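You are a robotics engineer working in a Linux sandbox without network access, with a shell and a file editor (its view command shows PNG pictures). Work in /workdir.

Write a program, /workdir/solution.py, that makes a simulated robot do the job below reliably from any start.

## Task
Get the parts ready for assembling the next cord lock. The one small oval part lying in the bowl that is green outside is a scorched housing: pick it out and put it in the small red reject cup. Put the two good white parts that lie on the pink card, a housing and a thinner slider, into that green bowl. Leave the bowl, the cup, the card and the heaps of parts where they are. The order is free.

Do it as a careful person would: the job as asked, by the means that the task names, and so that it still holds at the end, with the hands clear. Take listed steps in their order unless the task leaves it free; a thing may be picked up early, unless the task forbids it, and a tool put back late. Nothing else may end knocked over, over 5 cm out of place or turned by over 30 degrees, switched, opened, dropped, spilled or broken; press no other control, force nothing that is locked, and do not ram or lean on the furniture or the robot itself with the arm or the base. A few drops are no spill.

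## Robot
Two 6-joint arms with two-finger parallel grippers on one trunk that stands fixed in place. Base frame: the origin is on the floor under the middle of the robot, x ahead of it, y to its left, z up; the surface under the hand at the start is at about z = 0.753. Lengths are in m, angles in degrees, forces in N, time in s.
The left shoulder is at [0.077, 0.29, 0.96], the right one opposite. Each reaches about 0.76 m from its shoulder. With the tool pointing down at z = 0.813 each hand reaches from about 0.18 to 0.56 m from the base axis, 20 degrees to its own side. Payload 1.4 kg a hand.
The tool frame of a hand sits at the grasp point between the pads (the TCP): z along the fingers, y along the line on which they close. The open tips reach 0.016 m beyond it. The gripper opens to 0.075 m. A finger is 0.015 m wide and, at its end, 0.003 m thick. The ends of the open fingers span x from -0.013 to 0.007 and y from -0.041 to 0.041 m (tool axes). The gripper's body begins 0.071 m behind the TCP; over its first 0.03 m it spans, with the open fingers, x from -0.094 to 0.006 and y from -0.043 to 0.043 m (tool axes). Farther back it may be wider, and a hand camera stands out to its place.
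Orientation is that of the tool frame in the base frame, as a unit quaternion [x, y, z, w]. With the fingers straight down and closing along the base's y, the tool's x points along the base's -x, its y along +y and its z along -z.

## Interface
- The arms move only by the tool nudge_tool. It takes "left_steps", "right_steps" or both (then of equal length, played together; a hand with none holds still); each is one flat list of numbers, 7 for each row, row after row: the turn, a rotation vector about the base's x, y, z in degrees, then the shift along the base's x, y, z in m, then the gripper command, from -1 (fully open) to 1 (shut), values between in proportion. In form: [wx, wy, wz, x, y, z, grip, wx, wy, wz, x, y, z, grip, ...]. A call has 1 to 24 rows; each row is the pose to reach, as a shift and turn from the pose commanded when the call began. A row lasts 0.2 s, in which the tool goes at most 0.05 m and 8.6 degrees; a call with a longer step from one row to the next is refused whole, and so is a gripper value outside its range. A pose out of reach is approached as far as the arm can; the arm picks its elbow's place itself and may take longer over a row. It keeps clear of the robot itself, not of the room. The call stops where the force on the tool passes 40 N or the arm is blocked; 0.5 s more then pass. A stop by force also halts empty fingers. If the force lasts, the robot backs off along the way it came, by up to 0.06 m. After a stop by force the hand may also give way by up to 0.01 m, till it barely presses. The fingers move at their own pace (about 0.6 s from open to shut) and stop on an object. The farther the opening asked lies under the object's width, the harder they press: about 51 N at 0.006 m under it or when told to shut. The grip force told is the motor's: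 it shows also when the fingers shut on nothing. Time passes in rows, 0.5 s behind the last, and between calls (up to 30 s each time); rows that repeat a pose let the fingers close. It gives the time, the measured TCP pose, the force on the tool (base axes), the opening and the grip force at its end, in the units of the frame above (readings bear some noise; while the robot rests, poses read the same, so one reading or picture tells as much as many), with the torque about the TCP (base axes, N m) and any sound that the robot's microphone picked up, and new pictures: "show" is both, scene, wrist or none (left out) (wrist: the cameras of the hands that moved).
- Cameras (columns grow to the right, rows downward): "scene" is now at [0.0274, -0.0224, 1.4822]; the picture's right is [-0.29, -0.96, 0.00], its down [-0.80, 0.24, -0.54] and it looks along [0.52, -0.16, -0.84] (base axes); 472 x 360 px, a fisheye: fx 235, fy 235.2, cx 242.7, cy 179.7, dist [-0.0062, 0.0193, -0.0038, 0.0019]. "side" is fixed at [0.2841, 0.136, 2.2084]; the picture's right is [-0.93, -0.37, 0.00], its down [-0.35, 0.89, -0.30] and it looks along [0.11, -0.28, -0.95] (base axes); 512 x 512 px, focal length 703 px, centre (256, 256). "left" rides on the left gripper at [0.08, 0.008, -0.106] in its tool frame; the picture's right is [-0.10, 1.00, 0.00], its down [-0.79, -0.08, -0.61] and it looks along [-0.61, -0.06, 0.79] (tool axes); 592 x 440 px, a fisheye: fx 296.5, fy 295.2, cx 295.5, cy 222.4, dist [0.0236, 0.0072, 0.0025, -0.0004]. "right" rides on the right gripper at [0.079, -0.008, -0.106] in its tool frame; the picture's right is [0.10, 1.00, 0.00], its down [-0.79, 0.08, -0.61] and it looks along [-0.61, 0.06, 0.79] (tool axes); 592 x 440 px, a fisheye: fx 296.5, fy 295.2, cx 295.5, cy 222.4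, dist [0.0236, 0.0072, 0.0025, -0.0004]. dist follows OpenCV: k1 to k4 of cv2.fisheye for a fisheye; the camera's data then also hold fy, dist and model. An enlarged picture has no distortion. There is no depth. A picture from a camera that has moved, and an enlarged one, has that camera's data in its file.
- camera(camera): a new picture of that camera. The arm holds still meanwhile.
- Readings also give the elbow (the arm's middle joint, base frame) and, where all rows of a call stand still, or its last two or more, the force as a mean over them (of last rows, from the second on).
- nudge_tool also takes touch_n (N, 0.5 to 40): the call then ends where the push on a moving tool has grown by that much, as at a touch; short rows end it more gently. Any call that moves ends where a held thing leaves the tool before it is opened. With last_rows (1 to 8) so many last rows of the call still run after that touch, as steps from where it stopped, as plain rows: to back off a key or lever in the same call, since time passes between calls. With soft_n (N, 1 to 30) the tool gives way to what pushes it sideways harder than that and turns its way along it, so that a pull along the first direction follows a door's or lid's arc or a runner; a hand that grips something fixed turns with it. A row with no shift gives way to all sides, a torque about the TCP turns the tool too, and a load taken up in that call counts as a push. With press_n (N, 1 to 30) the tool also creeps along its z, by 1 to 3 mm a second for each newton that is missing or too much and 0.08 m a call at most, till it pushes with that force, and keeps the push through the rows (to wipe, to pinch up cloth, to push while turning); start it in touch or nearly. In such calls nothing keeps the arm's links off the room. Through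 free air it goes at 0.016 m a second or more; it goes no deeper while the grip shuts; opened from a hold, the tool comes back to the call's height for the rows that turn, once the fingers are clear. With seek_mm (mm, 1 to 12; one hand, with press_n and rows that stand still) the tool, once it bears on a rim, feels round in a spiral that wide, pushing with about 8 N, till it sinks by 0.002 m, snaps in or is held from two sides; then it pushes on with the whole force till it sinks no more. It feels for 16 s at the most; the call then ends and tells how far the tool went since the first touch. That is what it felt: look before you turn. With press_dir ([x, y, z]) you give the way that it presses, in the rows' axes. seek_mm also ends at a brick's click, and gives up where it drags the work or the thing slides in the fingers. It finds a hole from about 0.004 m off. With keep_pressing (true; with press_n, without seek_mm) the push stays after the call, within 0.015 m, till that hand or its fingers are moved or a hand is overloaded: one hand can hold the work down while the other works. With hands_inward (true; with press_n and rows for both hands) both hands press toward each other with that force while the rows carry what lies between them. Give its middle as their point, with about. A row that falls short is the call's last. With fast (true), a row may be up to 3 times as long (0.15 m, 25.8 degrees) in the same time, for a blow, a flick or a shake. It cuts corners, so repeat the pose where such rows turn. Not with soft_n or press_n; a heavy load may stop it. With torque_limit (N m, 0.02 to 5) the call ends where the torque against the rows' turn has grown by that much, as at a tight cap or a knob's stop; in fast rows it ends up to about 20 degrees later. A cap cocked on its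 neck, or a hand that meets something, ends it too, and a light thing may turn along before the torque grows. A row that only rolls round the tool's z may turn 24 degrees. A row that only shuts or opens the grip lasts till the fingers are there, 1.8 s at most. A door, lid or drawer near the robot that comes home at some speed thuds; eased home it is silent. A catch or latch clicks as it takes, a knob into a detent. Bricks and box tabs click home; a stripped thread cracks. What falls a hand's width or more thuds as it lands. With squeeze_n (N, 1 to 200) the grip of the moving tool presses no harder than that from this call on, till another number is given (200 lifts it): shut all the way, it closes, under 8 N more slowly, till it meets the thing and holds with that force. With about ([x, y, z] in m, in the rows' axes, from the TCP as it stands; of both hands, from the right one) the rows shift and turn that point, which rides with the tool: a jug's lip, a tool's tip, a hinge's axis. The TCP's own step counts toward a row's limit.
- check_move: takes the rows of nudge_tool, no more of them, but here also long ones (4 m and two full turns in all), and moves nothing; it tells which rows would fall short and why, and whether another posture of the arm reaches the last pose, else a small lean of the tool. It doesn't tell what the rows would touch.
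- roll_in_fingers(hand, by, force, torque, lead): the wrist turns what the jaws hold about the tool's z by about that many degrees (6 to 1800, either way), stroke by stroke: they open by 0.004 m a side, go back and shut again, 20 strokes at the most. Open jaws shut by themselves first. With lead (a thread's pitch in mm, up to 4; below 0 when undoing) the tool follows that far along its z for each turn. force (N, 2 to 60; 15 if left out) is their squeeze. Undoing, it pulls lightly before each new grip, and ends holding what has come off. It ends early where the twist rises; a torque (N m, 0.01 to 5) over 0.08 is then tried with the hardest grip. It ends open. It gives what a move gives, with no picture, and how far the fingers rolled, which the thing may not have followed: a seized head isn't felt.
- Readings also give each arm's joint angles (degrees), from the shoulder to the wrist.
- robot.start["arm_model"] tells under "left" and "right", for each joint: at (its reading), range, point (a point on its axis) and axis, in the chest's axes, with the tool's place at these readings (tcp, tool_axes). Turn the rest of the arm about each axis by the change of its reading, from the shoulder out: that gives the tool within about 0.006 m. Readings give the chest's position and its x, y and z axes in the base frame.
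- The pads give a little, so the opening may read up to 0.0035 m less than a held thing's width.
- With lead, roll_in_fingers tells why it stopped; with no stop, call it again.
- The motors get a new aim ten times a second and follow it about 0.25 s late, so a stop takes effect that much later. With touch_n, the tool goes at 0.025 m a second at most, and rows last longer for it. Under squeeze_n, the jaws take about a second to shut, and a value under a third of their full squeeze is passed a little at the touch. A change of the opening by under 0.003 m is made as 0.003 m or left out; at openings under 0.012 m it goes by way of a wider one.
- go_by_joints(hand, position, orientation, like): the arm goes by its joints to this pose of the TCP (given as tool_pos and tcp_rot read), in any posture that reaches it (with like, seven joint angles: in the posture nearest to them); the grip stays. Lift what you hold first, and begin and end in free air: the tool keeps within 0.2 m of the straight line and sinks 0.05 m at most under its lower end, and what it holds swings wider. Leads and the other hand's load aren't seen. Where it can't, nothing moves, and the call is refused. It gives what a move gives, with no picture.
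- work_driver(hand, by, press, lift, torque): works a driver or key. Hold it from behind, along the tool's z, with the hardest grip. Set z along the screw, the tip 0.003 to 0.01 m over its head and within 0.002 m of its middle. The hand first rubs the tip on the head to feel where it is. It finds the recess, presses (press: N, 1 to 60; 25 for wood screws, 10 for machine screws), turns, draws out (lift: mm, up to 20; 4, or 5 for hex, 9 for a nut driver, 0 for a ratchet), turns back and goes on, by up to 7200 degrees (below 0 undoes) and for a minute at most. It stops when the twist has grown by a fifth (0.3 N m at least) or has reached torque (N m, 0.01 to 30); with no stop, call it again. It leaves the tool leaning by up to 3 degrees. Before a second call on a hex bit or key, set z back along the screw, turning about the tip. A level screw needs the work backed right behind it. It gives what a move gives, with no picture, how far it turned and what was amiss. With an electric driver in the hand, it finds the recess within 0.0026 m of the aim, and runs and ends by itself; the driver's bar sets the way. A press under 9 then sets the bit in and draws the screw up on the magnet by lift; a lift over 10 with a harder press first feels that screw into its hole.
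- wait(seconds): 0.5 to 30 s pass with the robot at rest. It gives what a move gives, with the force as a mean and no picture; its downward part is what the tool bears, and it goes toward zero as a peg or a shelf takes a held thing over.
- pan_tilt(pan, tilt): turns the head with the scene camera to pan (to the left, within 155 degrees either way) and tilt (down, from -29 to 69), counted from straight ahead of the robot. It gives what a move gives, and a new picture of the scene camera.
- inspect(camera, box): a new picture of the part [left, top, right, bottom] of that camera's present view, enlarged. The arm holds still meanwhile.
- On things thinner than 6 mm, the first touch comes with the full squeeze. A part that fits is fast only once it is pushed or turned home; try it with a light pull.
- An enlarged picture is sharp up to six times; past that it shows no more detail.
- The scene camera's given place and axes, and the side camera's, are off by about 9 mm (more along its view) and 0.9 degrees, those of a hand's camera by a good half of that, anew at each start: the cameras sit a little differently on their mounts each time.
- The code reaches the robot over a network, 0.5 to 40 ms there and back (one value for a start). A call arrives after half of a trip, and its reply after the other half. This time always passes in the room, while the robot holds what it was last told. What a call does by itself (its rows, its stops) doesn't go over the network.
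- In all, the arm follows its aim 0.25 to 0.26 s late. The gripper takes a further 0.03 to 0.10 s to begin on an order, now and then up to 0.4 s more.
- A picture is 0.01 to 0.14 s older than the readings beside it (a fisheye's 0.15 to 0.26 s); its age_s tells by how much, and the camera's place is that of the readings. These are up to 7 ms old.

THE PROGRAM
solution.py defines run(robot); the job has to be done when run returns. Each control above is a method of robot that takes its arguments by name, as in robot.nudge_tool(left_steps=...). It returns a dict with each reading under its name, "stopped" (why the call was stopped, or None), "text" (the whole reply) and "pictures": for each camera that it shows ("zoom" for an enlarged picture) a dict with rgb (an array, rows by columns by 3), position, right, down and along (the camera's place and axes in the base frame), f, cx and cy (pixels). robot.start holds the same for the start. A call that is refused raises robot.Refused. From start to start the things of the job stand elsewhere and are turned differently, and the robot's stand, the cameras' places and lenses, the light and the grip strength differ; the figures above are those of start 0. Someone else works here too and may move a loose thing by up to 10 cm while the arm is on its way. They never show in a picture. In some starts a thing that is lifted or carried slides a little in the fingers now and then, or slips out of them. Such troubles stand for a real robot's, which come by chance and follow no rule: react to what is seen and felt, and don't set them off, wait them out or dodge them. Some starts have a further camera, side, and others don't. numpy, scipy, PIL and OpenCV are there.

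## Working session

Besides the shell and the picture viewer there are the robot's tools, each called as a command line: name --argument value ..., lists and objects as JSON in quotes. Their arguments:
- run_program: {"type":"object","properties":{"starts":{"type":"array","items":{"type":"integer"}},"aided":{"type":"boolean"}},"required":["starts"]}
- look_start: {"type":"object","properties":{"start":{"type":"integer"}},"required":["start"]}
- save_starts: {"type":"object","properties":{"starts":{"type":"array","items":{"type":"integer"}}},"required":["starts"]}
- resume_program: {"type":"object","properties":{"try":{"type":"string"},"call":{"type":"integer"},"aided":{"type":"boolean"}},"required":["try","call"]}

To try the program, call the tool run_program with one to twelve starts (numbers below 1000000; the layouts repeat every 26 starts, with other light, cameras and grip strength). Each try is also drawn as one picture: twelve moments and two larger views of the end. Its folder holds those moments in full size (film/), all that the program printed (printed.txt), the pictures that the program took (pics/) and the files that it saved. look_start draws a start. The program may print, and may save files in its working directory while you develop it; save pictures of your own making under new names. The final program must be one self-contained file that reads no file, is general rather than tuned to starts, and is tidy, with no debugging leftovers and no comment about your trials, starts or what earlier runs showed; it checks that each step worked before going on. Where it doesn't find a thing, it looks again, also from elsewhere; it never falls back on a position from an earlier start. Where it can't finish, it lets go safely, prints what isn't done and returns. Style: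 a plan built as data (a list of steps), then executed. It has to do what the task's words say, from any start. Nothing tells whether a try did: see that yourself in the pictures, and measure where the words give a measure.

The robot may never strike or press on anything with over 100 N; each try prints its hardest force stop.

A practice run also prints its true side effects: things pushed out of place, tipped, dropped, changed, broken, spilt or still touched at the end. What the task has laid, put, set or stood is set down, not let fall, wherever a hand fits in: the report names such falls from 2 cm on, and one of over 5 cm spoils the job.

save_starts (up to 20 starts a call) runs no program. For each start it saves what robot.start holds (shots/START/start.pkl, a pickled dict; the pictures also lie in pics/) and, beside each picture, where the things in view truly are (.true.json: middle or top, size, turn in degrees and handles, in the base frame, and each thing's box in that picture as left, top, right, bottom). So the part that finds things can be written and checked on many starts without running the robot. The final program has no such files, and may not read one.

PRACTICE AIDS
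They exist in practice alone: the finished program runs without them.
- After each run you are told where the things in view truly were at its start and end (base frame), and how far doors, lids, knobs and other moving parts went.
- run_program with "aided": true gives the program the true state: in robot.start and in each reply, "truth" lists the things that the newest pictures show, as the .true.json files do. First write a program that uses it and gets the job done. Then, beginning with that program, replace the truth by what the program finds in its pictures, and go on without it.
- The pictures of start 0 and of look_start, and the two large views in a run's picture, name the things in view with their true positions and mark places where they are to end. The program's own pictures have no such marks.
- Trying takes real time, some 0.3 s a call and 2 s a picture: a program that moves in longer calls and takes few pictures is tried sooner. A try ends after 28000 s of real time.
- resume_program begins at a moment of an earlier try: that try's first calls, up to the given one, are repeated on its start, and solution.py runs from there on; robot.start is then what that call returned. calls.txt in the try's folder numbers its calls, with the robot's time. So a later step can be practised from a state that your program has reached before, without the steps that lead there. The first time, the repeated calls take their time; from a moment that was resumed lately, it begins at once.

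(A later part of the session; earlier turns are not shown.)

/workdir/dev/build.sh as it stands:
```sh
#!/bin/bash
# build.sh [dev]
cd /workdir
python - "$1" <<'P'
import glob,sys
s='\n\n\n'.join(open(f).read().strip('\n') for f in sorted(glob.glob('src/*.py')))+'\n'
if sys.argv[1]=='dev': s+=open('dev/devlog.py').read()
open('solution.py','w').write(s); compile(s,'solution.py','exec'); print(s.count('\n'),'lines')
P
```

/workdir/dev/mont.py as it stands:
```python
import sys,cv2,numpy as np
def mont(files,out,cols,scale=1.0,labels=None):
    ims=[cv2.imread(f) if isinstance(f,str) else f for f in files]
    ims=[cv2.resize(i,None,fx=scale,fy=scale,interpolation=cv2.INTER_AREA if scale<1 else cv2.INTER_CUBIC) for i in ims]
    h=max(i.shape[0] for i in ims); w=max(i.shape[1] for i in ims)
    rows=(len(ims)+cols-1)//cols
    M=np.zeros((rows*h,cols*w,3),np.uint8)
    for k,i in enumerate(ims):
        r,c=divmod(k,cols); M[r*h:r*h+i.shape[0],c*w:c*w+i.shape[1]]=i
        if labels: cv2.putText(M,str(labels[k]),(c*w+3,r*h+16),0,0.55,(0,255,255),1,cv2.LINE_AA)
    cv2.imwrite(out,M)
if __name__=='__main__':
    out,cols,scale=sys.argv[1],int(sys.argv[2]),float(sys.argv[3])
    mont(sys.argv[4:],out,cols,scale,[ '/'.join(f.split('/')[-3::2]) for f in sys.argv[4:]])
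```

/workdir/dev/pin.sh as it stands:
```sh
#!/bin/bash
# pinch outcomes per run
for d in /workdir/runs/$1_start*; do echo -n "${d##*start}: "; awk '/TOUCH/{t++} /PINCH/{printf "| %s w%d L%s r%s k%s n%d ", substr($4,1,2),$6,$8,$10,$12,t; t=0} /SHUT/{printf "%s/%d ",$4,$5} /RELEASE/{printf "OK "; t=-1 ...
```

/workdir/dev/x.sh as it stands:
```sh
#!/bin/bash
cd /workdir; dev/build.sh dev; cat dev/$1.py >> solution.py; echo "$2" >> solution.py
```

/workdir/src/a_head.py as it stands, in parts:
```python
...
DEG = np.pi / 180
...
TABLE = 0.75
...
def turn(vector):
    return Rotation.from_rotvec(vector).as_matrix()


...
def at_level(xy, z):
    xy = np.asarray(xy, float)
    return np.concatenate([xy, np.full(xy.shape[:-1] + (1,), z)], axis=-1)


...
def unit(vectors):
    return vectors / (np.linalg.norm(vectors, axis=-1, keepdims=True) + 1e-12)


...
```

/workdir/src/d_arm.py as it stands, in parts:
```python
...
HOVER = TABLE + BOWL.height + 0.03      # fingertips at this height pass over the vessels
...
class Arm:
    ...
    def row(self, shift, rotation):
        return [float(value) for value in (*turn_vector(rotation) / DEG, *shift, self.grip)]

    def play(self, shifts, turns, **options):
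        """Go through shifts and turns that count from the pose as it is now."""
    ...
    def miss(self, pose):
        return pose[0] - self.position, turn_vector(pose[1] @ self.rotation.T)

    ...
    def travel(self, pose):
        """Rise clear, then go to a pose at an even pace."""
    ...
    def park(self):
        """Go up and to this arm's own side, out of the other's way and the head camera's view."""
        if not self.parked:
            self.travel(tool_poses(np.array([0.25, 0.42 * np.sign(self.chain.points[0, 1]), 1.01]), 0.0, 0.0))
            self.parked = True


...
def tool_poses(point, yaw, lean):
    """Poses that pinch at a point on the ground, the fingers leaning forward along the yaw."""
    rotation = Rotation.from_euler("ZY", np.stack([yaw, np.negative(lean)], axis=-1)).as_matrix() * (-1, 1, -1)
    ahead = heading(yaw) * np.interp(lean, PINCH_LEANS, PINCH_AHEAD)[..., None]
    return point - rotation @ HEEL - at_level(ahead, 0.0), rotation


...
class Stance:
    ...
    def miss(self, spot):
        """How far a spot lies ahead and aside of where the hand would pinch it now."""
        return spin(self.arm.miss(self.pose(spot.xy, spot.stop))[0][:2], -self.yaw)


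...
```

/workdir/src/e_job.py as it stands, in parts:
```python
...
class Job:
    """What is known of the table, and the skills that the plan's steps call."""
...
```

```bash
cd /workdir && dev/pin.sh 036; grep -n -B28 -A22 "!!" runs/036_start52/notes.txt | cut -c1-175
```

```text
46: 16.5/7 | sc w16 L20 r-1.1 k6 n2 OK 25.3/6 | go w25 L30 r-0.0 k1 n1 OK 22.0/6 | sl w22 L25 r-0.3 k1 n1 OK 
51: 16.6/6 | sc w16 L20 r1.7 k6 n2 OK 25.5/2 | go w25 L25 r-1.2 k1 n1 OK 21.9/7 | sl w22 L25 r-0.8 k0 n1 OK 
52: 16.2/5 | sc w16 L15 r-1.5 k-3 n2 OK 16.5/2 | go w16 L0 r2.5 k1 n1 !play@104 22.1/6 | sl w22 L15 r-0.9 k0 n1 OK 
55: 16.4/5 | sc w16 L15 r-0.7 k1 n1 !play@39 16.4/5 | go w16 L25 r0.3 k2 n1 OK 22.1/6 | sl w22 L15 r1.9 k0 n1 !play@116 !locate@164 
59: 16.2/7 | sc w16 L15 r-1.2 k4 n1 OK 25.2/5 | go w25 L25 r0.2 k1 n1 OK 22.0/6 | sl w22 L20 r-0.4 k0 n1 OK 
62: 16.6/6 | sc w16 L20 r-0.4 k0 n1 OK 16.6/7 | go w16 L25 r1.0 k7 n1 OK 22.3/4 | sl w22 L15 r-0.8 k1 n1 OK 
71: 16.5/5 | sc w16 L0 r3.8 k-1 n1 OK !set_down@45 OK !set_down@58 OK !set_down@71 OK !set_down@85 OK !set_down@98 OK !set_down@111 OK !touch_down@129 OK !touch_down@150 OK 16.8/3 | go w16 L0 r3.6 k-2 n1 OK 22.1/5 | sl w22 L0 r6.4 k0 n1 OK 
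89: 16.8/2 | sc w16 L0 r4.1 k0 n1 OK 25.2/5 | go w25 L40 r-0.0 k-2 n2 OK 22.4/3 | sl w22 L45 r0.3 k-2 n1 OK 
178- 81 123.2    nudge [-1.9 -1.  -6. ] got [-3.6 -1.5 -8.8] tw [-0.3  0.6  0. ] tip z 5.1 F [-4.9 -2.1  1. ] op 37.3
179- 82 124.5    nudge [-2. -1. -6.] got [ 0.2  0.8 -0.9] tw [-0.3  0.6  0. ] tip z 4.3 F [-1.3 -0.7  2.9] op 37.3
180- 83 125.8    nudge [-2. -1. -6.] got [ 0.1 -0.4 -0.2] tw [-0.3  0.6  0. ] tip z 4.0 F [-2.4 -1.3  4.4] op 37.3
181- 84 127.2    nudge [-2. -1. -6.] got [-0.1  0.3 -0.1] tw [-0.3  0.6  0. ] tip z 3.8 F [-2.6 -1.5  5.2] op 37.3
182- 85 128.5    nudge [0. 0. 5.] got [ 0.  -0.2  0.3] tw [0. 0. 0.] tip z 4.1 F [3.9 1.3 4.9] op 37.3
183- 85 128.5 TOUCH miss [ 0.9  0.8 -1.1] [ 0.3 -0.9  0. ]
184- 85 128.5 feel [ 6.6  1.8 -0.7]
185- 86 128.5 track good hou@[526.  -52.8] 95 - 1.95 from heel [2.1 0.3]
186- 87 130.4    nudge [0. 0. 0.] got [ 1.8  0.9 -0.6] tw [0. 0. 0.] tip z 3.0 F [4.2 0.7 4.4] op 19.1
187- 88 130.4 track good hou@[527.1 -52.3] 96 - 1.79 from heel [ 2.5 -0.7]
188- 89 131.9    nudge [0. 0. 0.] got [0.3 0.1 0.1] tw [0. 0. 0.] tip z 3.1 F [4.4 0.1 3.7] op 16.5
189- 89 131.9 SHUT 16.5 2.9
190- 90 131.9 track good hou@[528.1 -52.2] 95 - 1.59 from heel [2.6 0.1]
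191- 90 131.9 PINCH good w 16.9 lean 0 rel 2.5 skew 1
192- 91 135.5    nudge [ 0.   0.  82.9] got [-13.   -5.5  58.1] tw [0. 0. 0.] tip z 60.6 F [-1.  -0.9 -1.8] op 16.5
193- 92 137.2    nudge [ 0.   0.  25.4] got [-0.2 -1.2 23.2] tw [0. 0. 0.] tip z 83.8 F [ 3.3  0.6 -0.7] op 16.5
194- 92 137.2 -- put_in
195- 96 152.4    nudge [ -3.9  -1.  -13.5] got [ -5.3  -2.6 -21.4] tw [-0.9 -0.8  0.2] tip z 72.1 F [-0.1 -0.9 -0.9] op 16.5
196- 96 152.4   travel right [427.2  42.1 847. ] miss [1.4 1.6 7.9] [43.8 65.3  0.  36.  71.2 92.5 -0.7]
197- 97 152.4 look right tilt [1.7 2. ] shift [-0.1  0.3 -2.6] bowl[432.8  57.1] card[543.4 -85.1]
198- 98 154.5    nudge [ 0.  0. 18.] got [ 0.8  1.4 19.5] tw [0. 0. 0.] tip z 87.4 F [2.2 1.1 0.4] op 16.5
199- 99 156.1    nudge [13.9 10.1 -7. ] got [ 12.1   9.5 -12.6] tw [ 5.1 -5.3 -0.5] tip z 74.4 F [ 2.6  3.  -1.1] op 16.5
200- 99 156.1   travel right [440.6  52.1 847.3] miss [1.8 0.6 5.6] [43.8 59.1  0.  46.5 59.9 92.7 -0.6]
201-100 156.1 look right tilt [1.9 2.4] shift [-0.1  0.3 -3.1] bowl[434.5  56.1] card[543.5 -87.2]
202-101 156.1 parts [434.5  56.1] 0.028 | 
203-102 158.1    nudge [ 0.   0.  12.2] got [ 0.3 -0.8 10.6] tw [0. 0. 0.] tip z 84.4 F [ 1.3  0.1 -0.4] op 16.5
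204-102 158.1   travel right [442.3  51.1 847.3] miss [ 3.2  0.4 -4.4] [43.7 58.8  0.  44.7 62.  92.7 -0.6]
205-103 158.1 look right tilt [1.9 2.3] shift [-0.1  0.3 -2.6] bowl[434.8  55.2] card[543.5 -88.3]
206:104 159.9 !! play the right arm stopped: stopped in row 5 (right hand): the held thing left the tool; the commanded pose is now the measured one
207-104 159.9 -- recover
208-106 163.3    nudge [0. 0. 0.] got [ 0.7  0.6 -0.2] tw [0. 0. 0.] tip z 72.1 F [-0.8 -0.7 -0.5] op 28.1
209-107 164.6    nudge [ 0.   0.  13.9] got [-1.6 -2.   7.7] tw [0. 0. 0.] tip z 79.8 F [-1.4 -1.9 -2. ] op 28.1
210-107 164.6 -- locate
211-108 164.6 look right tilt [1.8 2.5] shift [-0.1  0.3 -4.4] bowl[436.2  55.6] card[544.8 -88.1]
212-109 164.6 parts [442.6  54.1] 0.05 | good hou@[438.8  53.2] 51 bowl 1.75
213-109 164.6 -- locate
214-110 167.8   travel right [ 501.7 -109.4  907.3] miss [-2.8 -1.1 -4.7] [24.4 43.6  0.  58.4 60.6 93.1  0.1]
215-111 167.8 look right tilt [3.  1.7] shift [-0.1  0.3 -0.1] bowl[423.1  47.8] card[531.7 -96.8]
216-112 167.8 parts [534.2 -95.4] 0.06 | slider@[532.6 -96. ] 94 - 2.02
217-112 167.8 -- pick_up
218-112 167.8 check left hand would fall short: row 6, 7, 8 (row 6: the arm would meet the other arm; short by 0.009 m and 1.0 deg
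219-112 167.8 check left hand would fall short: row 6, 7, 8 (row 6: the arm would meet the other arm; short by 0.005 m and 0.0 deg
220-112 167.8 check left hand would fall short: row 7, 8 (row 7: the arm would meet the other arm; short by 0.13 m and 10.0 degree
221-112 167.8 check left hand would fall short: row 7, 8 (row 7: the arm would meet the other arm; short by 0.127 m and 8.0 degree
222-112 167.8 check left hand would fall short: row 6, 7, 8 (row 6: the arm would meet the other arm; short by 0.034 m and 3.0 deg
223-112 167.8 check left hand would fall short: row 7, 8 (row 7: the arm would meet the other arm; short by 0.095 m and 7.0 degree
224-112 167.8 check left hand would fall short: row 7, 8 (row 7: the arm would meet the other arm; short by 0.011 m and 1.0 degree
225-112 167.8 GRASP right yaw 4 lean 15 op 36 off [0. 0.] cost 0.6
226-113 171.6    nudge [0. 0. 0.] got [-1.8 -0.5 -0.5] tw [0. 0. 0.] tip z 148.3 F [6.  2.4 0.5] op 36.0
227-114 173.3   travel right [534.7 -95.9 847.3] miss [ 0.8 -0.5 -9.7] [24.4 56.4  0.  48.7 59.4 98.2 18.8]
228-115 173.3 look right tilt [3.3 1.2] shift [-0.1  0.3 -0.3] bowl[423.2  45.9] card[532.4 -97.9]
```

```bash
cd /workdir && grep -n -B14 -A14 "!! play" runs/036_start55/notes.txt | cut -c1-175
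```

```text
112- 28  41.9    nudge [0. 0. 0.] got [0.1 0.2 0.1] tw [0. 0. 0.] tip z 8.0 F [3.1 1.5 5.5] op 16.4
113- 28  41.9 SHUT 16.4 5.9
114- 29  41.9 track scorched@[430.   47.1] 89 bowl 1.19 from heel [-0.7 -0.3]
115- 29  41.9 PINCH scor w 16.9 lean 15 rel -0.7 skew 1
116- 30  45.4    nudge [ 0.  0. 78.] got [-5.5 -4.6 50.1] tw [0. 0. 0.] tip z 57.9 F [ 1.2  0.3 -2. ] op 16.4
117- 31  47.4    nudge [ 0.   0.  28.1] got [ 0.2 -0.3 28.1] tw [0. 0. 0.] tip z 86.0 F [ 0.5  0.2 -2.5] op 16.4
118- 31  47.4 -- put_in
119- 34  58.1    nudge [-2.2 -3.3 -7.6] got [-3.1 -4.  -7.4] tw [ 0.8 -0.1 -0.7] tip z 80.2 F [ 4.   0.5 -0.8] op 15.8
120- 34  58.1   travel right [ 420.8 -200.1  847.3] miss [ 0.9  0.7 -0.2] [ 15.2  25.5   0.  103.2  38.5  89.8   0.2]
121- 35  58.1 look right tilt [-0.8 -2.1] shift [-0.1  0.8  2.9] bowl[439.3  48.7]  cup[ 425.4 -215.7] card[ 532.8 -106.3]
122- 36  60.2    nudge [  2.7 -15.5  -3.7] got [  2.7 -15.5  -4. ] tw [ 1.1 -0.  -2. ] tip z 79.7 F [ 3.   1.3 -0.8] op 15.8
123- 36  60.2   travel right [ 422.6 -216.3  847.3] miss [0.  0.  0.3] [ 12.4  25.3   0.  104.5  37.   88.9  -0.1]
124- 37  60.2 look right tilt [-0.9 -2.1] shift [-0.1  0.8  2.9] bowl[439.6  49.1]  cup[ 425.9 -215. ] card[ 533.2 -105.9]
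125- 38  60.2 parts [ 425.9 -215. ] 0.028 | earlier @[ 418.9 -203.9] 32  cup 1.48
126: 39  68.9 !! play the right arm stopped: stopped in row 24 (right hand): the held thing left the tool; the commanded pose is now the measured one
127- 39  68.9 -- recover
128- 41  72.3    nudge [0. 0. 0.] got [0.  0.2 0. ] tw [0. 0. 0.] tip z 85.3 F [-0.1 -0.3 -0.4] op 28.1
129- 41  72.3 -- locate
130- 42  72.3 look right tilt [-0.5 -2.6] shift [-0.1  0.8  3. ]  cup[ 424.8 -215. ] card[ 533.9 -105.7]
131- 43  72.3 parts [ 420.8 -234.1] 0.05 | earlier @[ 416.1 -201.5] 36  cup 1.53 | scorched@[ 426.1 -218.7] 59  cup 1.32
132- 43  72.3 -- locate
133- 43  72.3 -- visit
134- 44  76.0   travel right [ 504.9 -117.6  892.3] miss [ 0.8  0.  -4.1] [21.7 47.5  0.  56.5 62.6 88.2 -0.4]
135- 45  76.0 look right tilt [-0.4 -2.1] shift [-0.1  0.8  1.6] bowl[435.8  52. ] card[ 530.5 -102.1]
136- 46  76.0 parts [ 530.5 -102.1] 0.06 | good hou@[532.1 -61.3] 88 - 2.10 | slider@[ 531.5 -101.5] 89 - 2.04
137- 46  76.0 -- pick_up
138- 46  76.0 check left hand would fall short: row 7, 8 (row 7: the arm would meet the other arm; short by 0.071 m and 5.0 degree
139- 46  76.0 GRASP right yaw 88 lean 25 op 37 off [0. 0.] cost 1.6
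140- 47  80.6    nudge [0. 0. 0.] got [ 0.5  0.  -0.3] tw [0. 0. 0.] tip z 127.3 F [-7.1 -2.7 -0.6] op 37.1
--
220-103 156.6 feel [-2.3 -0.1 -1.5]
221-104 156.6 track slider@[ 531.1 -102.1] 89 - 1.81 from heel [1.6 1.8]
222-105 158.3    nudge [0. 0. 0.] got [ 0.3  1.2 -0.4] tw [0. 0. 0.] tip z 3.0 F [-0.7  0.1  6.7] op 25.2
223-106 158.3 track slider@[ 531.6 -102.7] 88 - 1.78 from heel [ 1.9 -0.1]
224-107 164.5    nudge [0. 0. 0.] got [0. 0. 0.] tw [0. 0. 0.] tip z 3.0 F [-0.6 -0.3  5.9] op 25.2
225-108 165.6    nudge [0. 0. 3.] got [-0.1  0.3  0.2] tw [0. 0. 0.] tip z 3.2 F [-0.9 -0.5  5. ] op 25.2
226-109 166.7    nudge [0. 0. 3.] got [ 0.1 -0.3  0.1] tw [0. 0. 0.] tip z 3.3 F [-1.2 -0.8  3.9] op 25.0
227-110 168.4    nudge [0. 0. 3.] got [-0.1 -0.1  0.1] tw [0. 0. 0.] tip z 3.4 F [-0.5 -0.2  4.1] op 22.1
228-110 168.4 SHUT 22.1 6.7
229-111 168.4 track slider@[ 531.8 -102.9] 88 - 1.63 from heel [ 2.2 -0.1]
230-111 168.4 PINCH slid w 22.6 lean 15 rel 1.9 skew 0
231-112 171.8    nudge [ 0.   0.  82.6] got [-12.2  -5.2  59.7] tw [0. 0. 0.] tip z 63.0 F [-0.5  0.  -2.3] op 22.1
232-113 173.6    nudge [ 0.  0. 23.] got [ 1.7  0.8 27.5] tw [0. 0. 0.] tip z 90.5 F [ 6.1  2.4 -0.8] op 22.1
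233-113 173.6 -- put_in
234:116 187.4 !! play the right arm stopped: stopped in row 4 (right hand): the held thing left the tool; the commanded pose is now the measured one
235-116 187.4 -- recover
236-118 190.8    nudge [0. 0. 0.] got [ 0.1 -0.2  0. ] tw [0. 0. 0.] tip z 87.0 F [-0.3 -0.2  0.2] op 28.1
237-118 190.8 -- locate
238-119 190.8 look right tilt [ 0.7 -2.4] shift [-0.4  0.5 -0.9] bowl[429.4  48. ]
239-120 190.8 parts [438.   53.1] 0.05 | good hou@[440.2  42.9] 35 bowl 1.80
240-121 195.6   travel right [412.2  28.9 907.3] miss [1.1 1.1 7.3] [42.4 50.1  0.  50.1 68.  88.4 -0.6]
241-122 195.6 look right tilt [ 0.1 -2.1] shift [-0.4  0.5  0.7] bowl[432.6  47.3] card[ 526.8 -106.3]
242-123 195.6 parts [438.   53.1] 0.06 | good hou@[442.9  42.7] 34 bowl 1.83
243-124 195.6 parts [538.   53.1] 0.06 | 
244-125 195.6 parts [488.  139.7] 0.06 | 
245-126 195.6 parts [388.  139.7] 0.06 | 
246-127 195.6 parts [338.   53.1] 0.06 | 
247-128 195.6 parts [388.  -33.5] 0.06 | 
248-129 195.6 parts [488.  -33.5] 0.06 | 
```

```bash
cd /workdir && grep -n "" runs/036_start71/notes.txt | awk -F: '{print}' | grep -v "check " | sed -n '/PINCH scor/,$p' | head -75 | cut -c1-180; grep "RELEASE\|SHORT" runs/036_start71/notes.txt | cut -c1-170 | awk '/RELEASE/{print;n=0} /SHORT/{if(n++<1)print}'
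```

```text
48: 31  39.1 PINCH scor w 16.9 lean 0 rel 3.8 skew -1
49: 32  42.7    nudge [ 0.   0.  77.9] got [-13.   -3.   63.5] tw [0. 0. 0.] tip z 71.1 F [ 0.3 -0.2 -1.5] op 16.7
50: 33  44.3    nudge [ 0.   0.  14.9] got [ 0.7 -0.1 14.8] tw [0. 0. 0.] tip z 85.9 F [ 0.8  0.6 -2.4] op 16.7
51: 33  44.3 -- put_in
54: 34  49.7   travel right [ 194.2 -220.   845.3] miss [-1.6 -0.8 -4.7] [ 34.5  -4.7   0.  141.3  45.7  90.3 -12.5]
55: 35  49.7 look right tilt [-2.4  1. ] shift [0.1 0.1 2.4] bowl[ 337.2 -258.7]  cup[ 199.1 -205.2] card[ 303.2 -436. ]
56: 36  49.7 parts [ 199.1 -205.2] 0.028 | earlier @[ 199. -218.] 2  cup 1.32
67: 37  52.9    nudge [-4.3  5.2 -5.3] got [-2.3  5.9 -2.7] tw [0.4 0.7 2.2] tip z 81.5 F [-1.  -0.1  2.3] op 16.7
68: 37  52.9   travel right [ 191.5 -214.   845.3] miss [-2.  -0.7 -2.6] [ 36.6  -4.6   0.  141.8  44.6  90.2 -12.4]
69: 38  52.9 look right tilt [-2.5  0.9] shift [0.1 0.1 2.5] bowl[ 336.8 -258.2]  cup[ 198.7 -204.7] card[ 302.9 -435.5]
70: 39  55.4    nudge [ -2.5  -0.2 -38.2] got [ -1.6  -0.4 -38.2] tw [-0.1  1.2  0.2] tip z 43.5 F [-0.9  0.2  1.6] op 16.7
71: 39  55.4 RELEASE right yaw 49 lean -5 op 25 off [ -9.8 -11.4] cost 15.7
72: 39  55.4 SHORT  row 1 (row 1: the arm would meet the robot's body; short by 0.004 m and 0.0 degrees)
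73:right joints a
74: 40  56.1    nudge [ -0.9   0.2 -17.5] got [ 0.2  0.5 -2. ] tw [ 0.1 -0.  -0.1] tip z 41.5 F [-0.5  0.   1.5] op 16.7
75: 40  56.1 SHORT  row 1 (row 1: the arm would meet the robot's body; short by 0.005 m and 0.0 degrees)
76:right joints a
77: 41  56.9    nudge [ -1.1  -0.3 -15.5] got [0. 0. 0.] tw [ 0.1 -0.  -0.1] tip z 41.5 F [-0.2  0.2  1.6] op 16.7
78: 41  56.9 SHORT  row 1 (row 1: the arm would meet the robot's body; short by 0.005 m and 0.0 degrees)
79:right joints a
80: 42  57.6    nudge [ -1.1  -0.3 -15.5] got [0. 0. 0.] tw [ 0.1 -0.  -0.1] tip z 41.5 F [0.2 0.5 2.2] op 16.7
81: 42  57.6 SHORT  row 1 (row 1: the arm would meet the robot's body; short by 0.005 m and 0.0 degrees)
82:right joints a
83: 43  58.4    nudge [ -1.1  -0.3 -15.5] got [0. 0. 0.] tw [ 0.1 -0.  -0.1] tip z 41.5 F [-0.9  0.4  1.4] op 16.7
84: 43  58.4 SHORT  row 1 (row 1: the arm would meet the robot's body; short by 0.005 m and 0.0 degrees)
85:right joints a
86: 44  59.1    nudge [ -1.1  -0.3 -15.5] got [0. 0. 0.] tw [ 0.1 -0.  -0.1] tip z 41.5 F [-0.3 -0.2  2. ] op 16.7
87: 44  59.1 SHORT  row 1 (row 1: the arm would meet the robot's body; short by 0.005 m and 0.0 degrees)
88:right joints a
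89: 45  59.9    nudge [ -1.1  -0.3 -15.5] got [0. 0. 0.] tw [ 0.1 -0.  -0.1] tip z 41.5 F [-1.   0.3  2.2] op 16.7
90: 45  59.9 !! set_down the right arm doesn't get to its place
91: 45  59.9 -- recover
92: 47  64.2    nudge [ 0.   0.  44.5] got [-3.2 -2.5 39.5] tw [0. 0. 0.] tip z 80.9 F [ 0.4  0.2 -1.7] op 16.7
93: 47  64.2 -- put_in
101: 47  64.2   travel right [ 191.1 -213.6  845.3] miss [ 2.2  2.1 -2. ] [ 36.4  -3.7   0.  141.6  45.8  89.6 -13.1]
102: 48  64.2 look right tilt [-2.7  0.7] shift [0.1 0.1 2.7] bowl[ 336.7 -259.3]  cup[ 198.5 -205.4] card[ 302.3 -436.8]
103: 49  64.2 parts [ 198.5 -205.4] 0.028 | earlier @[ 198.3 -218.1] 1  cup 1.27
114: 49  64.2   travel right [ 190.9 -214.2  845.3] miss [ 2.   1.5 -2.2] [ 36.4  -3.7   0.  141.6  45.8  89.6 -13.1]
115: 50  64.2 look right tilt [-2.7  0.7] shift [0.1 0.1 2.7] bowl[ 336.7 -259.3]  cup[ 198.5 -205.4] card[ 302.4 -436.8]
116: 51  69.0    nudge [  2.    1.5 -37.7] got [  4.3   4.2 -33.6] tw [ 0.7 -0.7 -0. ] tip z 47.6 F [-1.1 -1.2  1.4] op 16.7
117: 52  70.2    nudge [-2.3 -2.7 -4.1] got [-1.7 -1.9 -4. ] tw [-0.3  0.5 -0.1] tip z 43.6 F [-1.1  1.6  1.1] op 16.7
118: 52  70.2 RELEASE right yaw 49 lean -5 op 25 off [ -9.8 -11.4] cost 17.2
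119: 52  70.2 SHORT  row 1 (row 1: the arm would meet the robot's body; short by 0.005 m and 0.0 degrees)
120:right joints a
121: 53  70.9    nudge [ -0.6  -0.8 -17.6] got [-0.1  0.   0. ] tw [-0.3  0.3 -0. ] tip z 43.6 F [-0.6  1.3  2.8] op 16.7
122: 53  70.9 SHORT  row 1 (row 1: the arm would meet the robot's body; short by 0.006 m and 0.0 degrees)
123:right joints a
124: 54  71.7    nudge [ -0.5  -0.8 -17.6] got [0. 0. 0.] tw [-0.3  0.3 -0. ] tip z 43.6 F [-1.   1.4  1.9] op 16.7
125: 54  71.7 SHORT  row 1 (row 1: the arm would meet the robot's body; short by 0.006 m and 0.0 degrees)
126:right joints a
127: 55  72.4    nudge [ -0.5  -0.8 -17.6] got [0. 0. 0.] tw [-0.3  0.3 -0. ] tip z 43.6 F [-0.4  1.   1.9] op 16.7
128: 55  72.4 SHORT  row 1 (row 1: the arm would meet the robot's body; short by 0.006 m and 0.0 degrees)
129:right joints a
130: 56  73.2    nudge [ -0.5  -0.8 -17.6] got [0. 0. 0.] tw [-0.3  0.3 -0. ] tip z 43.6 F [-0.9  1.1  2.4] op 16.7
131: 56  73.2 SHORT  row 1 (row 1: the arm would meet the robot's body; short by 0.007 m and 0.0 degrees)
132:right joints a
133: 57  74.0    nudge [ -0.5  -0.8 -17.6] got [0. 0. 0.] tw [-0.3  0.3 -0. ] tip z 43.6 F [-0.1  0.6  1.1] op 16.7
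134: 57  74.0 SHORT  row 1 (row 1: the arm would meet the robot's body; short by 0.006 m and 0.0 degrees)
135:right joints a
136: 58  74.7    nudge [ -0.5  -0.8 -17.6] got [0. 0. 0.] tw [-0.3  0.3 -0. ] tip z 43.6 F [0.9 0.6 1.1] op 16.7
137: 58  74.7 !! set_down the right arm doesn't get to its place
138: 58  74.7 -- recover
139: 60  79.1    nudge [ 0.   0.  42.4] got [-3.4 -2.6 37.8] tw [0. 0. 0.] tip z 81.3 F [ 0.   0.1 -2.7] op 16.7
140: 60  79.1 -- put_in
150: 60  79.1   travel right [ 190.9 -214.2  845.3] miss [ 2.9  1.8 -2.4] [ 36.3  -4.3   0.  142.   45.7  89.3 -13.2]
151: 61  79.1 look right tilt [-2.6  0.8] shift [0.1 0.1 2.4] bowl[ 336.8 -259.4]  cup[ 198.7 -205.5] card[ 302.4 -436.8]
152: 62  79.1 parts [ 198.7 -205.5] 0.028 | earlier @[ 198.5 -218.3] 2  cup 1.32
164: 62  79.1   travel right [ 191.1 -214.3  845.3] miss [ 3.   1.7 -2.1] [ 36.3  -4.3   0.  142.   45.7  89.3 -13.2]
165: 63  79.1 look right tilt [-2.6  0.8] shift [0.1 0.1 2.5] bowl[ 336.8 -259.4]  cup[ 198.6 -205.5] card[ 302.3 -436.8]
166: 64  83.9    nudge [  3.    1.7 -37.7] got [  6.5   4.9 -33. ] tw [ 0.2 -0.6 -0.2] tip z 48.1 F [0.6 1.1 2. ] op 16.7
167: 65  85.1    nudge [-3.5 -3.2 -4.7] got [-4.8 -3.4 -5.2] tw [-0.5  0.4  0.2] tip z 42.9 F [-0.4 -0.1  1.4] op 16.7
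168: 65  85.1 RELEASE right yaw 49 lean -5 op 25 off [ -9.8 -11.4] cost 18.7
169: 65  85.1 SHORT  row 1 (row 1: the arm would meet the robot's body; short by 0.006 m and 0.0 degrees)
170:right joints a
171: 66  85.8    nudge [  1.3   0.2 -17. ] got [0. 0. 0.] tw [-0.2  0.1  0.1] tip z 42.9 F [-0.3 -0.4  1.6] op 16.7
 39  55.4 RELEASE right yaw 49 lean -5 op 25 off [ -9.8 -11.4] cost 15.7
 39  55.4 SHORT  row 1 (row 1: the arm would meet the robot's body; short by 0.004 m and 0.0 degrees)
 52  70.2 RELEASE right yaw 49 lean -5 op 25 off [ -9.8 -11.4] cost 17.2
 52  70.2 SHORT  row 1 (row 1: the arm would meet the robot's body; short by 0.005 m and 0.0 degrees)
 65  85.1 RELEASE right yaw 49 lean -5 op 25 off [ -9.8 -11.4] cost 18.7
 65  85.1 SHORT  row 1 (row 1: the arm would meet the robot's body; short by 0.006 m and 0.0 degrees)
 79 101.5 RELEASE right yaw 49 lean -5 op 25 off [ -9.8 -11.3] cost 20.2
 79 101.5 SHORT  row 1 (row 1: the arm would meet the robot's body; short by 0.005 m and 0.0 degrees)
 92 116.7 RELEASE right yaw 49 lean -5 op 25 off [ -9.8 -11.4] cost 21.7
 92 116.7 SHORT  row 1 (row 1: the arm would meet the robot's body; short by 0.004 m and 0.0 degrees)
105 131.6 RELEASE right yaw 49 lean -5 op 25 off [ -9.8 -11.4] cost 23.2
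105 131.6 SHORT  row 1 (row 1: the arm would meet the robot's body; short by 0.004 m and 0.0 degrees)
118 146.7 RELEASE right yaw 49 lean -5 op 25 off [ -9.8 -11.3] cost 24.7
118 146.7 SHORT  row 1 (row 1: the arm would meet the robot's body; short by 0.004 m and 0.0 degrees)
136 168.1 RELEASE right yaw 49 lean -5 op 25 off [ -9.8 -11.4] cost 26.2
136 168.1 SHORT  row 2 (row 2: the arm would meet the robot's body; short by 0.009 m and 0.0 degrees)
156 198.4 RELEASE right yaw -40 lean 0 op 25 off [0. 0.] cost 0.0
195 258.5 RELEASE right yaw 7 lean 0 op 25 off [-4.4 -5.1] cost 0.8
242 345.9 RELEASE right yaw -83 lean 15 op 31 off [-2.3 17.9] cost 4.5
```

```bash
cd /workdir && for r in 032_start19 031_start45 031_start19; do echo == $r; grep -v "check " runs/$r/notes.txt | sed -n '/PINCH scor/,/-- locate/p' | grep -E "RELEASE|SHORT|look|travel|!!" | cut -c1-170 | head -12; done
```

```text
== 032_start19
 36  54.0   travel right [ 193.5 -220.8  845.3] miss [-2.9 -1.7 -4.8] [ 34.4  -4.    0.  140.9  45.6  90.1 -12.8]
 37  54.0 look right tilt [-2.3  1. ] shift [-0.6 -0.8  2.6] bowl[ 336.1 -259.2]  cup[ 198.4 -205.5] card[ 302.1 -436.3]
 39  57.4   travel right [ 198.2 -217.2  846. ] miss [0.2 0.7 0.3] [ 34.5  -8.1   0.  144.6  41.4  89.7 -14.5]
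 40  57.4 look right tilt [-2.5  1.2] shift [-0.6 -0.8  2. ] bowl[ 337.2 -258.4]  cup[ 199.3 -204.9] card[ 303.6 -435.8]
 41  59.8 RELEASE right yaw 49 lean 0 op 25 off [ -0.8 -12.5] cost 12.4
 48  69.9 SHORT  row 1 (row 1: the arm would meet the robot's body; short by 0.004 m and 0.0 degrees)
 49  70.6 SHORT  row 1 (row 1: the arm would meet the robot's body; short by 0.004 m and 0.0 degrees)
 50  71.3 SHORT  row 1 (row 1: the arm would meet the robot's body; short by 0.007 m and 0.0 degrees)
 51  72.0 SHORT  row 1 (row 1: the arm would meet the robot's body; short by 0.009 m and 0.0 degrees)
== 031_start45
== 031_start19
```

```bash
cd /workdir && sed -n '52,66p;94,113p' runs/036_start71/notes.txt | cut -c1-170; cat dev/x_map.py; cat dev/rl.py; grep -n check_move runs/036_start71/calls.txt | sed -n '1,3p' | cut -c1-400
```

```text
 33  44.3 check right hand would fall short: row 7, 8 (row 7: the arm would meet the robot's body; short by 0.007 m and 1.0 de
 33  44.3 check right hand would fall short: row 7, 8 (row 7: the arm would meet the robot's body; short by 0.004 m and 1.0 de
 34  49.7   travel right [ 194.2 -220.   845.3] miss [-1.6 -0.8 -4.7] [ 34.5  -4.7   0.  141.3  45.7  90.3 -12.5]
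 35  49.7 look right tilt [-2.4  1. ] shift [0.1 0.1 2.4] bowl[ 337.2 -258.7]  cup[ 199.1 -205.2] card[ 303.2 -436. ]
 36  49.7 parts [ 199.1 -205.2] 0.028 | earlier @[ 199. -218.] 2  cup 1.32
 36  49.7 check right hand would fall short: row 5, 6, 7, 8 (row 5: the arm would meet the robot's body; short by 0.002 m and 
 36  49.7 check right hand would fall short: row 3, 4, 5, 6, 7, 8 (row 3: the arm would meet the robot's body; short by 0.003 
 36  49.7 check right hand would fall short: row 3, 4, 5, 6, 7, 8 (row 3: the arm would meet the robot's body; short by 0.005 
 36  49.7 check right hand would fall short: row 2, 3, 4, 5, 6, 7, 8 (row 2: the arm would meet the robot's body; short by 0.0
 36  49.7 check right hand would fall short: row 4, 5, 6, 7, 8 (row 4: the arm would meet the robot's body; short by 0.002 m a
 36  49.7 check right hand would fall short: row 3, 4, 5, 6, 7, 8 (row 3: the arm would meet the robot's body; short by 0.004 
 36  49.7 check right hand would fall short: row 2, 3, 4, 5, 6, 7, 8 (row 2: the arm would meet the robot's body; short by 0.0
 36  49.7 check right hand would fall short: row 2, 3, 4, 5, 6, 7, 8 (row 2: the arm would meet the robot's body; short by 0.0
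 36  49.7 check right hand would fall short: row 2, 3, 4, 5, 6, 7, 8 (row 2: the arm would meet the robot's body; short by 0.0
 36  49.7 check right hand would fall short: row 2, 3, 4, 5, 6, 7, 8 (row 2: the arm would meet the robot's body; short by 0.0
 47  64.2 check right hand would fall short: row 3, 4, 5, 6, 7, 8 (row 3: the arm would meet the robot's body; short by 0.002 
 47  64.2 check right hand would fall short: row 2, 3, 4, 5, 6, 7, 8 (row 2: the arm would meet the robot's body; short by 0.0
 47  64.2 check right hand would fall short: row 6, 7, 8 (row 6: the arm would meet the robot's body; short by 0.002 m and 5.0
 47  64.2 check right hand would fall short: row 4, 5, 6, 7, 8 (row 4: the arm would meet the robot's body; short by 0.002 m a
 47  64.2 check right hand would fall short: row 3, 4, 5, 6, 7, 8 (row 3: the arm would meet the robot's body; short by 0.003 
 47  64.2 check right hand would fall short: row 2, 3, 4, 5, 6, 7, 8 (row 2: the arm would meet the robot's body; short by 0.0
 47  64.2 check right hand would fall short: row 4, 5, 6, 7, 8 (row 4: the arm would meet the robot's body; short by 0.001 m a
 47  64.2   travel right [ 191.1 -213.6  845.3] miss [ 2.2  2.1 -2. ] [ 36.4  -3.7   0.  141.6  45.8  89.6 -13.1]
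 48  64.2 look right tilt [-2.7  0.7] shift [0.1 0.1 2.7] bowl[ 336.7 -259.3]  cup[ 198.5 -205.4] card[ 302.3 -436.8]
 49  64.2 parts [ 198.5 -205.4] 0.028 | earlier @[ 198.3 -218.1] 1  cup 1.27
 49  64.2 check right hand would fall short: row 3, 4, 5, 6, 7, 8 (row 3: the arm would meet the robot's body; short by 0.003 
 49  64.2 check right hand would fall short: row 2, 3, 4, 5, 6, 7, 8 (row 2: the arm would meet the robot's body; short by 0.0
 49  64.2 check right hand would fall short: row 6, 7, 8 (row 6: the arm would meet the robot's body; short by 0.002 m and 5.0
 49  64.2 check right hand would fall short: row 3, 4, 5, 6, 7, 8 (row 3: the arm would meet the robot's body; short by 0.001 
 49  64.2 check right hand would fall short: row 3, 4, 5, 6, 7, 8 (row 3: the arm would meet the robot's body; short by 0.004 
 49  64.2 check right hand would fall short: row 2, 3, 4, 5, 6, 7, 8 (row 2: the arm would meet the robot's body; short by 0.0
 49  64.2 check right hand would fall short: row 2, 3, 4, 5, 6, 7, 8 (row 2: the arm would meet the robot's body; short by 0.0
 49  64.2 check right hand would fall short: row 4, 5, 6, 7, 8 (row 4: the arm would meet the robot's body; short by 0.001 m a
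 49  64.2 check right hand would fall short: row 3, 4, 5, 6, 7, 8 (row 3: the arm would meet the robot's body; short by 0.002 
 49  64.2 check right hand would fall short: row 2, 3, 4, 5, 6, 7, 8 (row 2: the arm would meet the robot's body; short by 0.0

def _run(robot):
    job = Job(robot); job.survey(); job.calibrate(); spot = job.locate(SLIDER, CARD, BOWL)
    arm = job.arm
    arm.open(0.0)
    g = Stance(arm, 90 * DEG, 0.0, 0.0, np.zeros(2), 0)
    arm.travel(g.pose(spot.xy, HOVER)); job.look(); spot = job.pick_out(SLIDER, spot.xy, 0.03, GROUND) or spot
    for dy, dxs in ROWS:
        out = []
        arm.travel(g.pose(spot.xy + np.array([dxs[0], dy]) / 1000, HOVER))
        for dx in dxs:
            xy = spot.xy + np.array([dx, dy]) / 1000
            try:
                arm.settle(g.pose(xy, GROUND + 0.018), 0.004)
                arm.touch_down(g.pose(xy, GROUND))
            except Mishap as e: out.append('M')
            out.append('%d(%.0f):%.1f' % (dx, dx - arm.miss(g.pose(xy, GROUND))[0][0] * 1000, (arm.tip_height - GROUND) * 1000))
            arm.lift(GROUND + 0.018)
        print('dy', dy, *out)
"""replay helpers"""
import sys,pickle,glob,time; sys.path.insert(0,'/workdir/dev')
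exec('\n\n'.join(open(f).read() for f in sorted(glob.glob('/workdir/src/*.py'))))
from mont import mont
np.set_printoptions(precision=2,suppress=True,linewidth=200)
def fat(r):
    r=dict(r)
    if r.get('pictures'): r['pictures']={k:{**p,'rgb':cv2.imdecode(p['rgb'],1)} for k,p in r['pictures'].items()}
    return r
def load(d):
    if not d.startswith('runs'): d=glob.glob('/workdir/runs/'+d.replace('_','_start'))[0]
    return pickle.load(open(d+'/log.pkl','rb'))
class Rb: pass
def arm_at(L,i):
    s=L[i][3]; r=Rb(); r.start=fat(L[0][2]); a=Arm(r,s['side']); a.tilt,a.shift,a.mount,a.reply,a.calibrated,a.levelled=s['tilt'],s['shift'] if 'shift' in s else s['rise']*UP,s['mount'],s['reply'],s['cal'],s['lev']
    return a
def places_at(L,i): return {t:L[i][3]['places'][t.name] for t in LANDMARKS if t.name in L[i][3]['places']}
def view_at(L,i):
    pic=list(fat(L[i][2])['pictures'].values())[0]; v=arm_at(L,i).view(pic); v.cloth=L[i][3]['cloth']; return v
def img(L,i,mask=True):
    v=view_at(L,i); im=list(fat(L[i][2])['pictures'].values())[0]['rgb'][...,::-1].copy()
    if mask: im[cv2.Canny(v.clear*255,50,100)>0]=(0,255,0)
    return im,v
SH=[(HOUSING, yaw * DEG) for yaw in range(0, 180, 15)] + [(SLIDER, yaw * DEG) for yaw in range(0, 360, 18)]
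def explain(L,i,least=0.6):
    im,v=img(L,i); xy,reach,level=L[i][3]['near']; P=places_at(L,i)
    for G in part_guesses(v,xy,reach,level,SH):
        ves,fl=ground(v,P,G[HOUSING],level); mv=np.append((fl-level)*slant(v,G[HOUSING],level+FACE),0)
        F=sorted([(*fit_part(v,p,g+mv,fl),p) for p,g in G.items()],key=lambda f:-f[0]); sc,pl,part=F[0]; tone,blot,con=part_tones(v,part,pl,fl)
        if sc>least:
            print(i,f'{part.name[-7:]} {np.round(pl[:2]*1000,1)} {pl[2]/DEG%180:.0f} s{sc:.2f}/{F[1][0]:.2f} {tone} b{blot:.2f} c{con:.2f}',ves and ves.name)
            off,_=part_pattern(part,pl[2],slant(v,pl,fl+FACE))
            for p in v.project(at_level(off+pl[:2],fl+FACE)): cv2.circle(im,tuple(np.round(p).astype(int)),1,(0,0,255),-1)
    return im
if __name__=='__main__':
    L=load(sys.argv[1]); idx=[int(a) for a in sys.argv[2:]]
    mont([explain(L,i) if 'near' in L[i][3] else img(L,i)[0] for i in idx],'/workdir/dev/m1.png',3,0.9,idx)
10:10 12.0 s check_move
11:11 12.1 s check_move
12:12 12.2 s check_move
```

```bash
cd /workdir && cat > dev/x_body.py <<'E'


def _run(robot):
    import re
    job = Job(robot); arm = job.arm; job.arms[1].park()
    cup = np.array([0.202, -0.214]); sh = arm.chain.points[0, :2]; out = unit(cup - sh); print(sh, arm.chain.limits / DEG)
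    arm.travel(tool_poses(at_level(cup + 0.1 * out, HOVER), 20 * DEG, 0.0))
    arm.play([np.array([0, 0, 0.0])], [np.eye(3)])
    shown = 0
    for lean in (-15, -10, -5, 0, 5):
        print('lean', lean)
        for z in (0.10, 0.07, 0.04, 0.01):
            line = []
            for yaw in range(-60, 106, 15):
                rows = []
                ds = [0.1] + list(np.arange(0.04, -0.041, -0.005))
                for d in ds:
                    shift, twist = arm.miss(tool_poses(at_level(cup + d * out, TABLE + z), yaw * DEG, lean * DEG))
                    rows.append(arm.row(shift, turn(twist)))
                r = robot.check_move(right_steps=sum(rows, []))
                t = r.get('right hand would fall short', '')
                if t and shown < 1: shown += 1; print({k: v for k, v in r.items() if k != 'truth'})
                k = int(re.findall(r'\d+', t)[0]) if t else None
                line.append('   .' if k is None else '   X' if k == 1 else '%4d' % round(ds[k - 2] * 1000))
            print('z%3d' % (z * 1000), *line)
    print('yaw ', *['%4d' % y for y in range(-60, 106, 15)])
E
dev/x.sh x_body ""
```

```text
1578 lines
```

run_program --starts '[19]' --aided true

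```text
start 19: the program ran to its end; ended at 8 s after 243 calls; force stops 0; side effects: none; picture: runs/037_start19/film.png
truly, at the start (base frame, m): scorched cord lock housing middle [0.339, -0.269, 0.761], turned 45.0 degrees; reject cup middle [0.202, -0.214, 0.768], turned -8.0 degrees; cord lock housing middle [0.332, -0.417, 0.754], turned 45.0 degrees; weighing bowl middle [0.339, -0.269, 0.775], turned 45.0 degrees; cord lock slider middle [0.305, -0.446, 0.753], turned 45.0 degrees; cord lock housing middle [0.111, -0.978, 0.768], turned -35.0 degrees; cord lock housing middle [0.098, -0.955, 0.766], turned 163.0 degrees; cord lock housing middle [0.1, -0.942, 0.76], turned -147.0 degrees; cord lock housing middle [0.136, -0.953, 0.763], turned 123.0 degrees; cord lock housing middle [0.12, -0.953, 0.769], turned 78.0 degrees; cord lock housing middle [0.138, -0.97, 0.767], turned 129.0 degrees; cord lock housing middle [0.115, -0.934, 0.765], turned 94.0 degrees; cord lock housing middle [0.074, -0.932, 0.759], turned -77.0 degrees; cord lock housing middle [0.074, -0.96, 0.766], turned -104.0 degrees; cord lock housing middle [0.14, -0.94, 0.77], turned -22.0 degrees; cord lock housing middle [0.13, -0.918, 0.76], turned -39.0 degrees
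truly, at the end (base frame, m): scorched cord lock housing middle [0.339, -0.269, 0.761], turned 45.0 degrees; reject cup middle [0.202, -0.214, 0.768], turned -8.0 degrees; cord lock housing middle [0.332, -0.417, 0.754], turned 45.0 degrees; weighing bowl middle [0.339, -0.269, 0.775], turned 45.0 degrees; cord lock slider middle [0.305, -0.446, 0.753], turned 45.0 degrees; cord lock housing middle [0.111, -0.978, 0.768], turned -35.0 degrees; cord lock housing middle [0.098, -0.955, 0.766], turned 163.0 degrees; cord lock housing middle [0.1, -0.942, 0.76], turned -147.0 degrees; cord lock housing middle [0.136, -0.953, 0.763], turned 123.0 degrees; cord lock housing middle [0.12, -0.953, 0.769], turned 78.0 degrees; cord lock housing middle [0.138, -0.97, 0.767], turned 129.0 degrees; cord lock housing middle [0.115, -0.934, 0.765], turned 94.0 degrees; cord lock housing middle [0.074, -0.932, 0.759], turned -77.0 degrees; cord lock housing middle [0.074, -0.96, 0.766], turned -104.0 degrees; cord lock housing middle [0.14, -0.94, 0.77], turned -22.0 degrees; cord lock housing middle [0.13, -0.918, 0.76], turned -39.0 degrees
[ 0.1 -0.3] [[-148.  -88.    2.  -88.    2. -118.]
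 [ 173.  118.  175.   88.  178.  118.]]
lean -15
{'stopped': None, 'text': "right hand would fall short: row 11, 12, 13, 14, 15, 16, 17, 18 (row 11: the arm would meet the robot's body; short by 0.007 m and 0.0 degrees; no clear posture reaches the last pose from here; it does with the tool turned by [-14.0, 25.0, 8.0] degrees about the base axes)", 'right hand would fall short': "row 11, 12, 13, 14, 15, 16, 17, 18 (row 11: the arm would meet the robot's body; short by 0.007 m and 0.0 degrees; no clear posture reaches the last pose from here; it does with the tool turned by [-14.0, 25.0, 8.0] degrees about the base axes)", 'pictures': {}}
z100    0   -5  -15  -25  -35  -25  -15   -5    0    5   10   15
z 70    5   -5  -15  -25  -35  -25  -15   -5    5   15   30  100
z 40   10   -5  -15  -25    .  -25  -15    0   15   25   30  100
z 10   10   -5  -20  -35    .  -35  -20    0   15   25   30  100
lean -10
z100    0   -5  -15  -25  -35  -25  -15   -5    0    5   10   15
z 70    5   -5  -15  -25  -35  -25  -15   -5    5   15   25   40
z 40   15    0  -15  -25  -35  -25  -15    0   15   25   30  100
z 10   15    0  -15  -30    .  -30  -15    0   15   25   30  100
lean -5
z100    0   -5  -15  -25  -35  -15  -15   -5    0    5    5   10
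z 70   10    0  -10  -25  -25  -15  -10    0   10   15   20   35
z 40   20    5  -10  -25  -30  -15  -10   10   20   30   30  100
z 10   20    5  -10  -25  -35  -25  -10   10   20   30   30  100
lean 0
z100    5   -5  -15  -25  -25   -5    0   -5    0    5    5   10
z 70   10    0  -10  -20  -20    0    0    5   10   15   15   30
z 40   20   10   -5  -20  -30  -10    0   15   25   30   30  100
z 10   20   10   -5  -20  -20  -15    0   15   25   30   30  100
lean 5
z100    0   -5  -15  -25  -20    5   10   -5    0    5    5   10
z 70   10    5  -10  -20  -15   10   10    5   10   15   15   25
z 40   25   15    0  -15  -30   -5    0   15   25   30   30  100
z 10   25   15    0  -10    0    0    0   15   25   30   30  100
yaw   -60  -45  -30  -15    0   15   30   45   60   75   90  105
robot s 6, calls 4, real s 69
```

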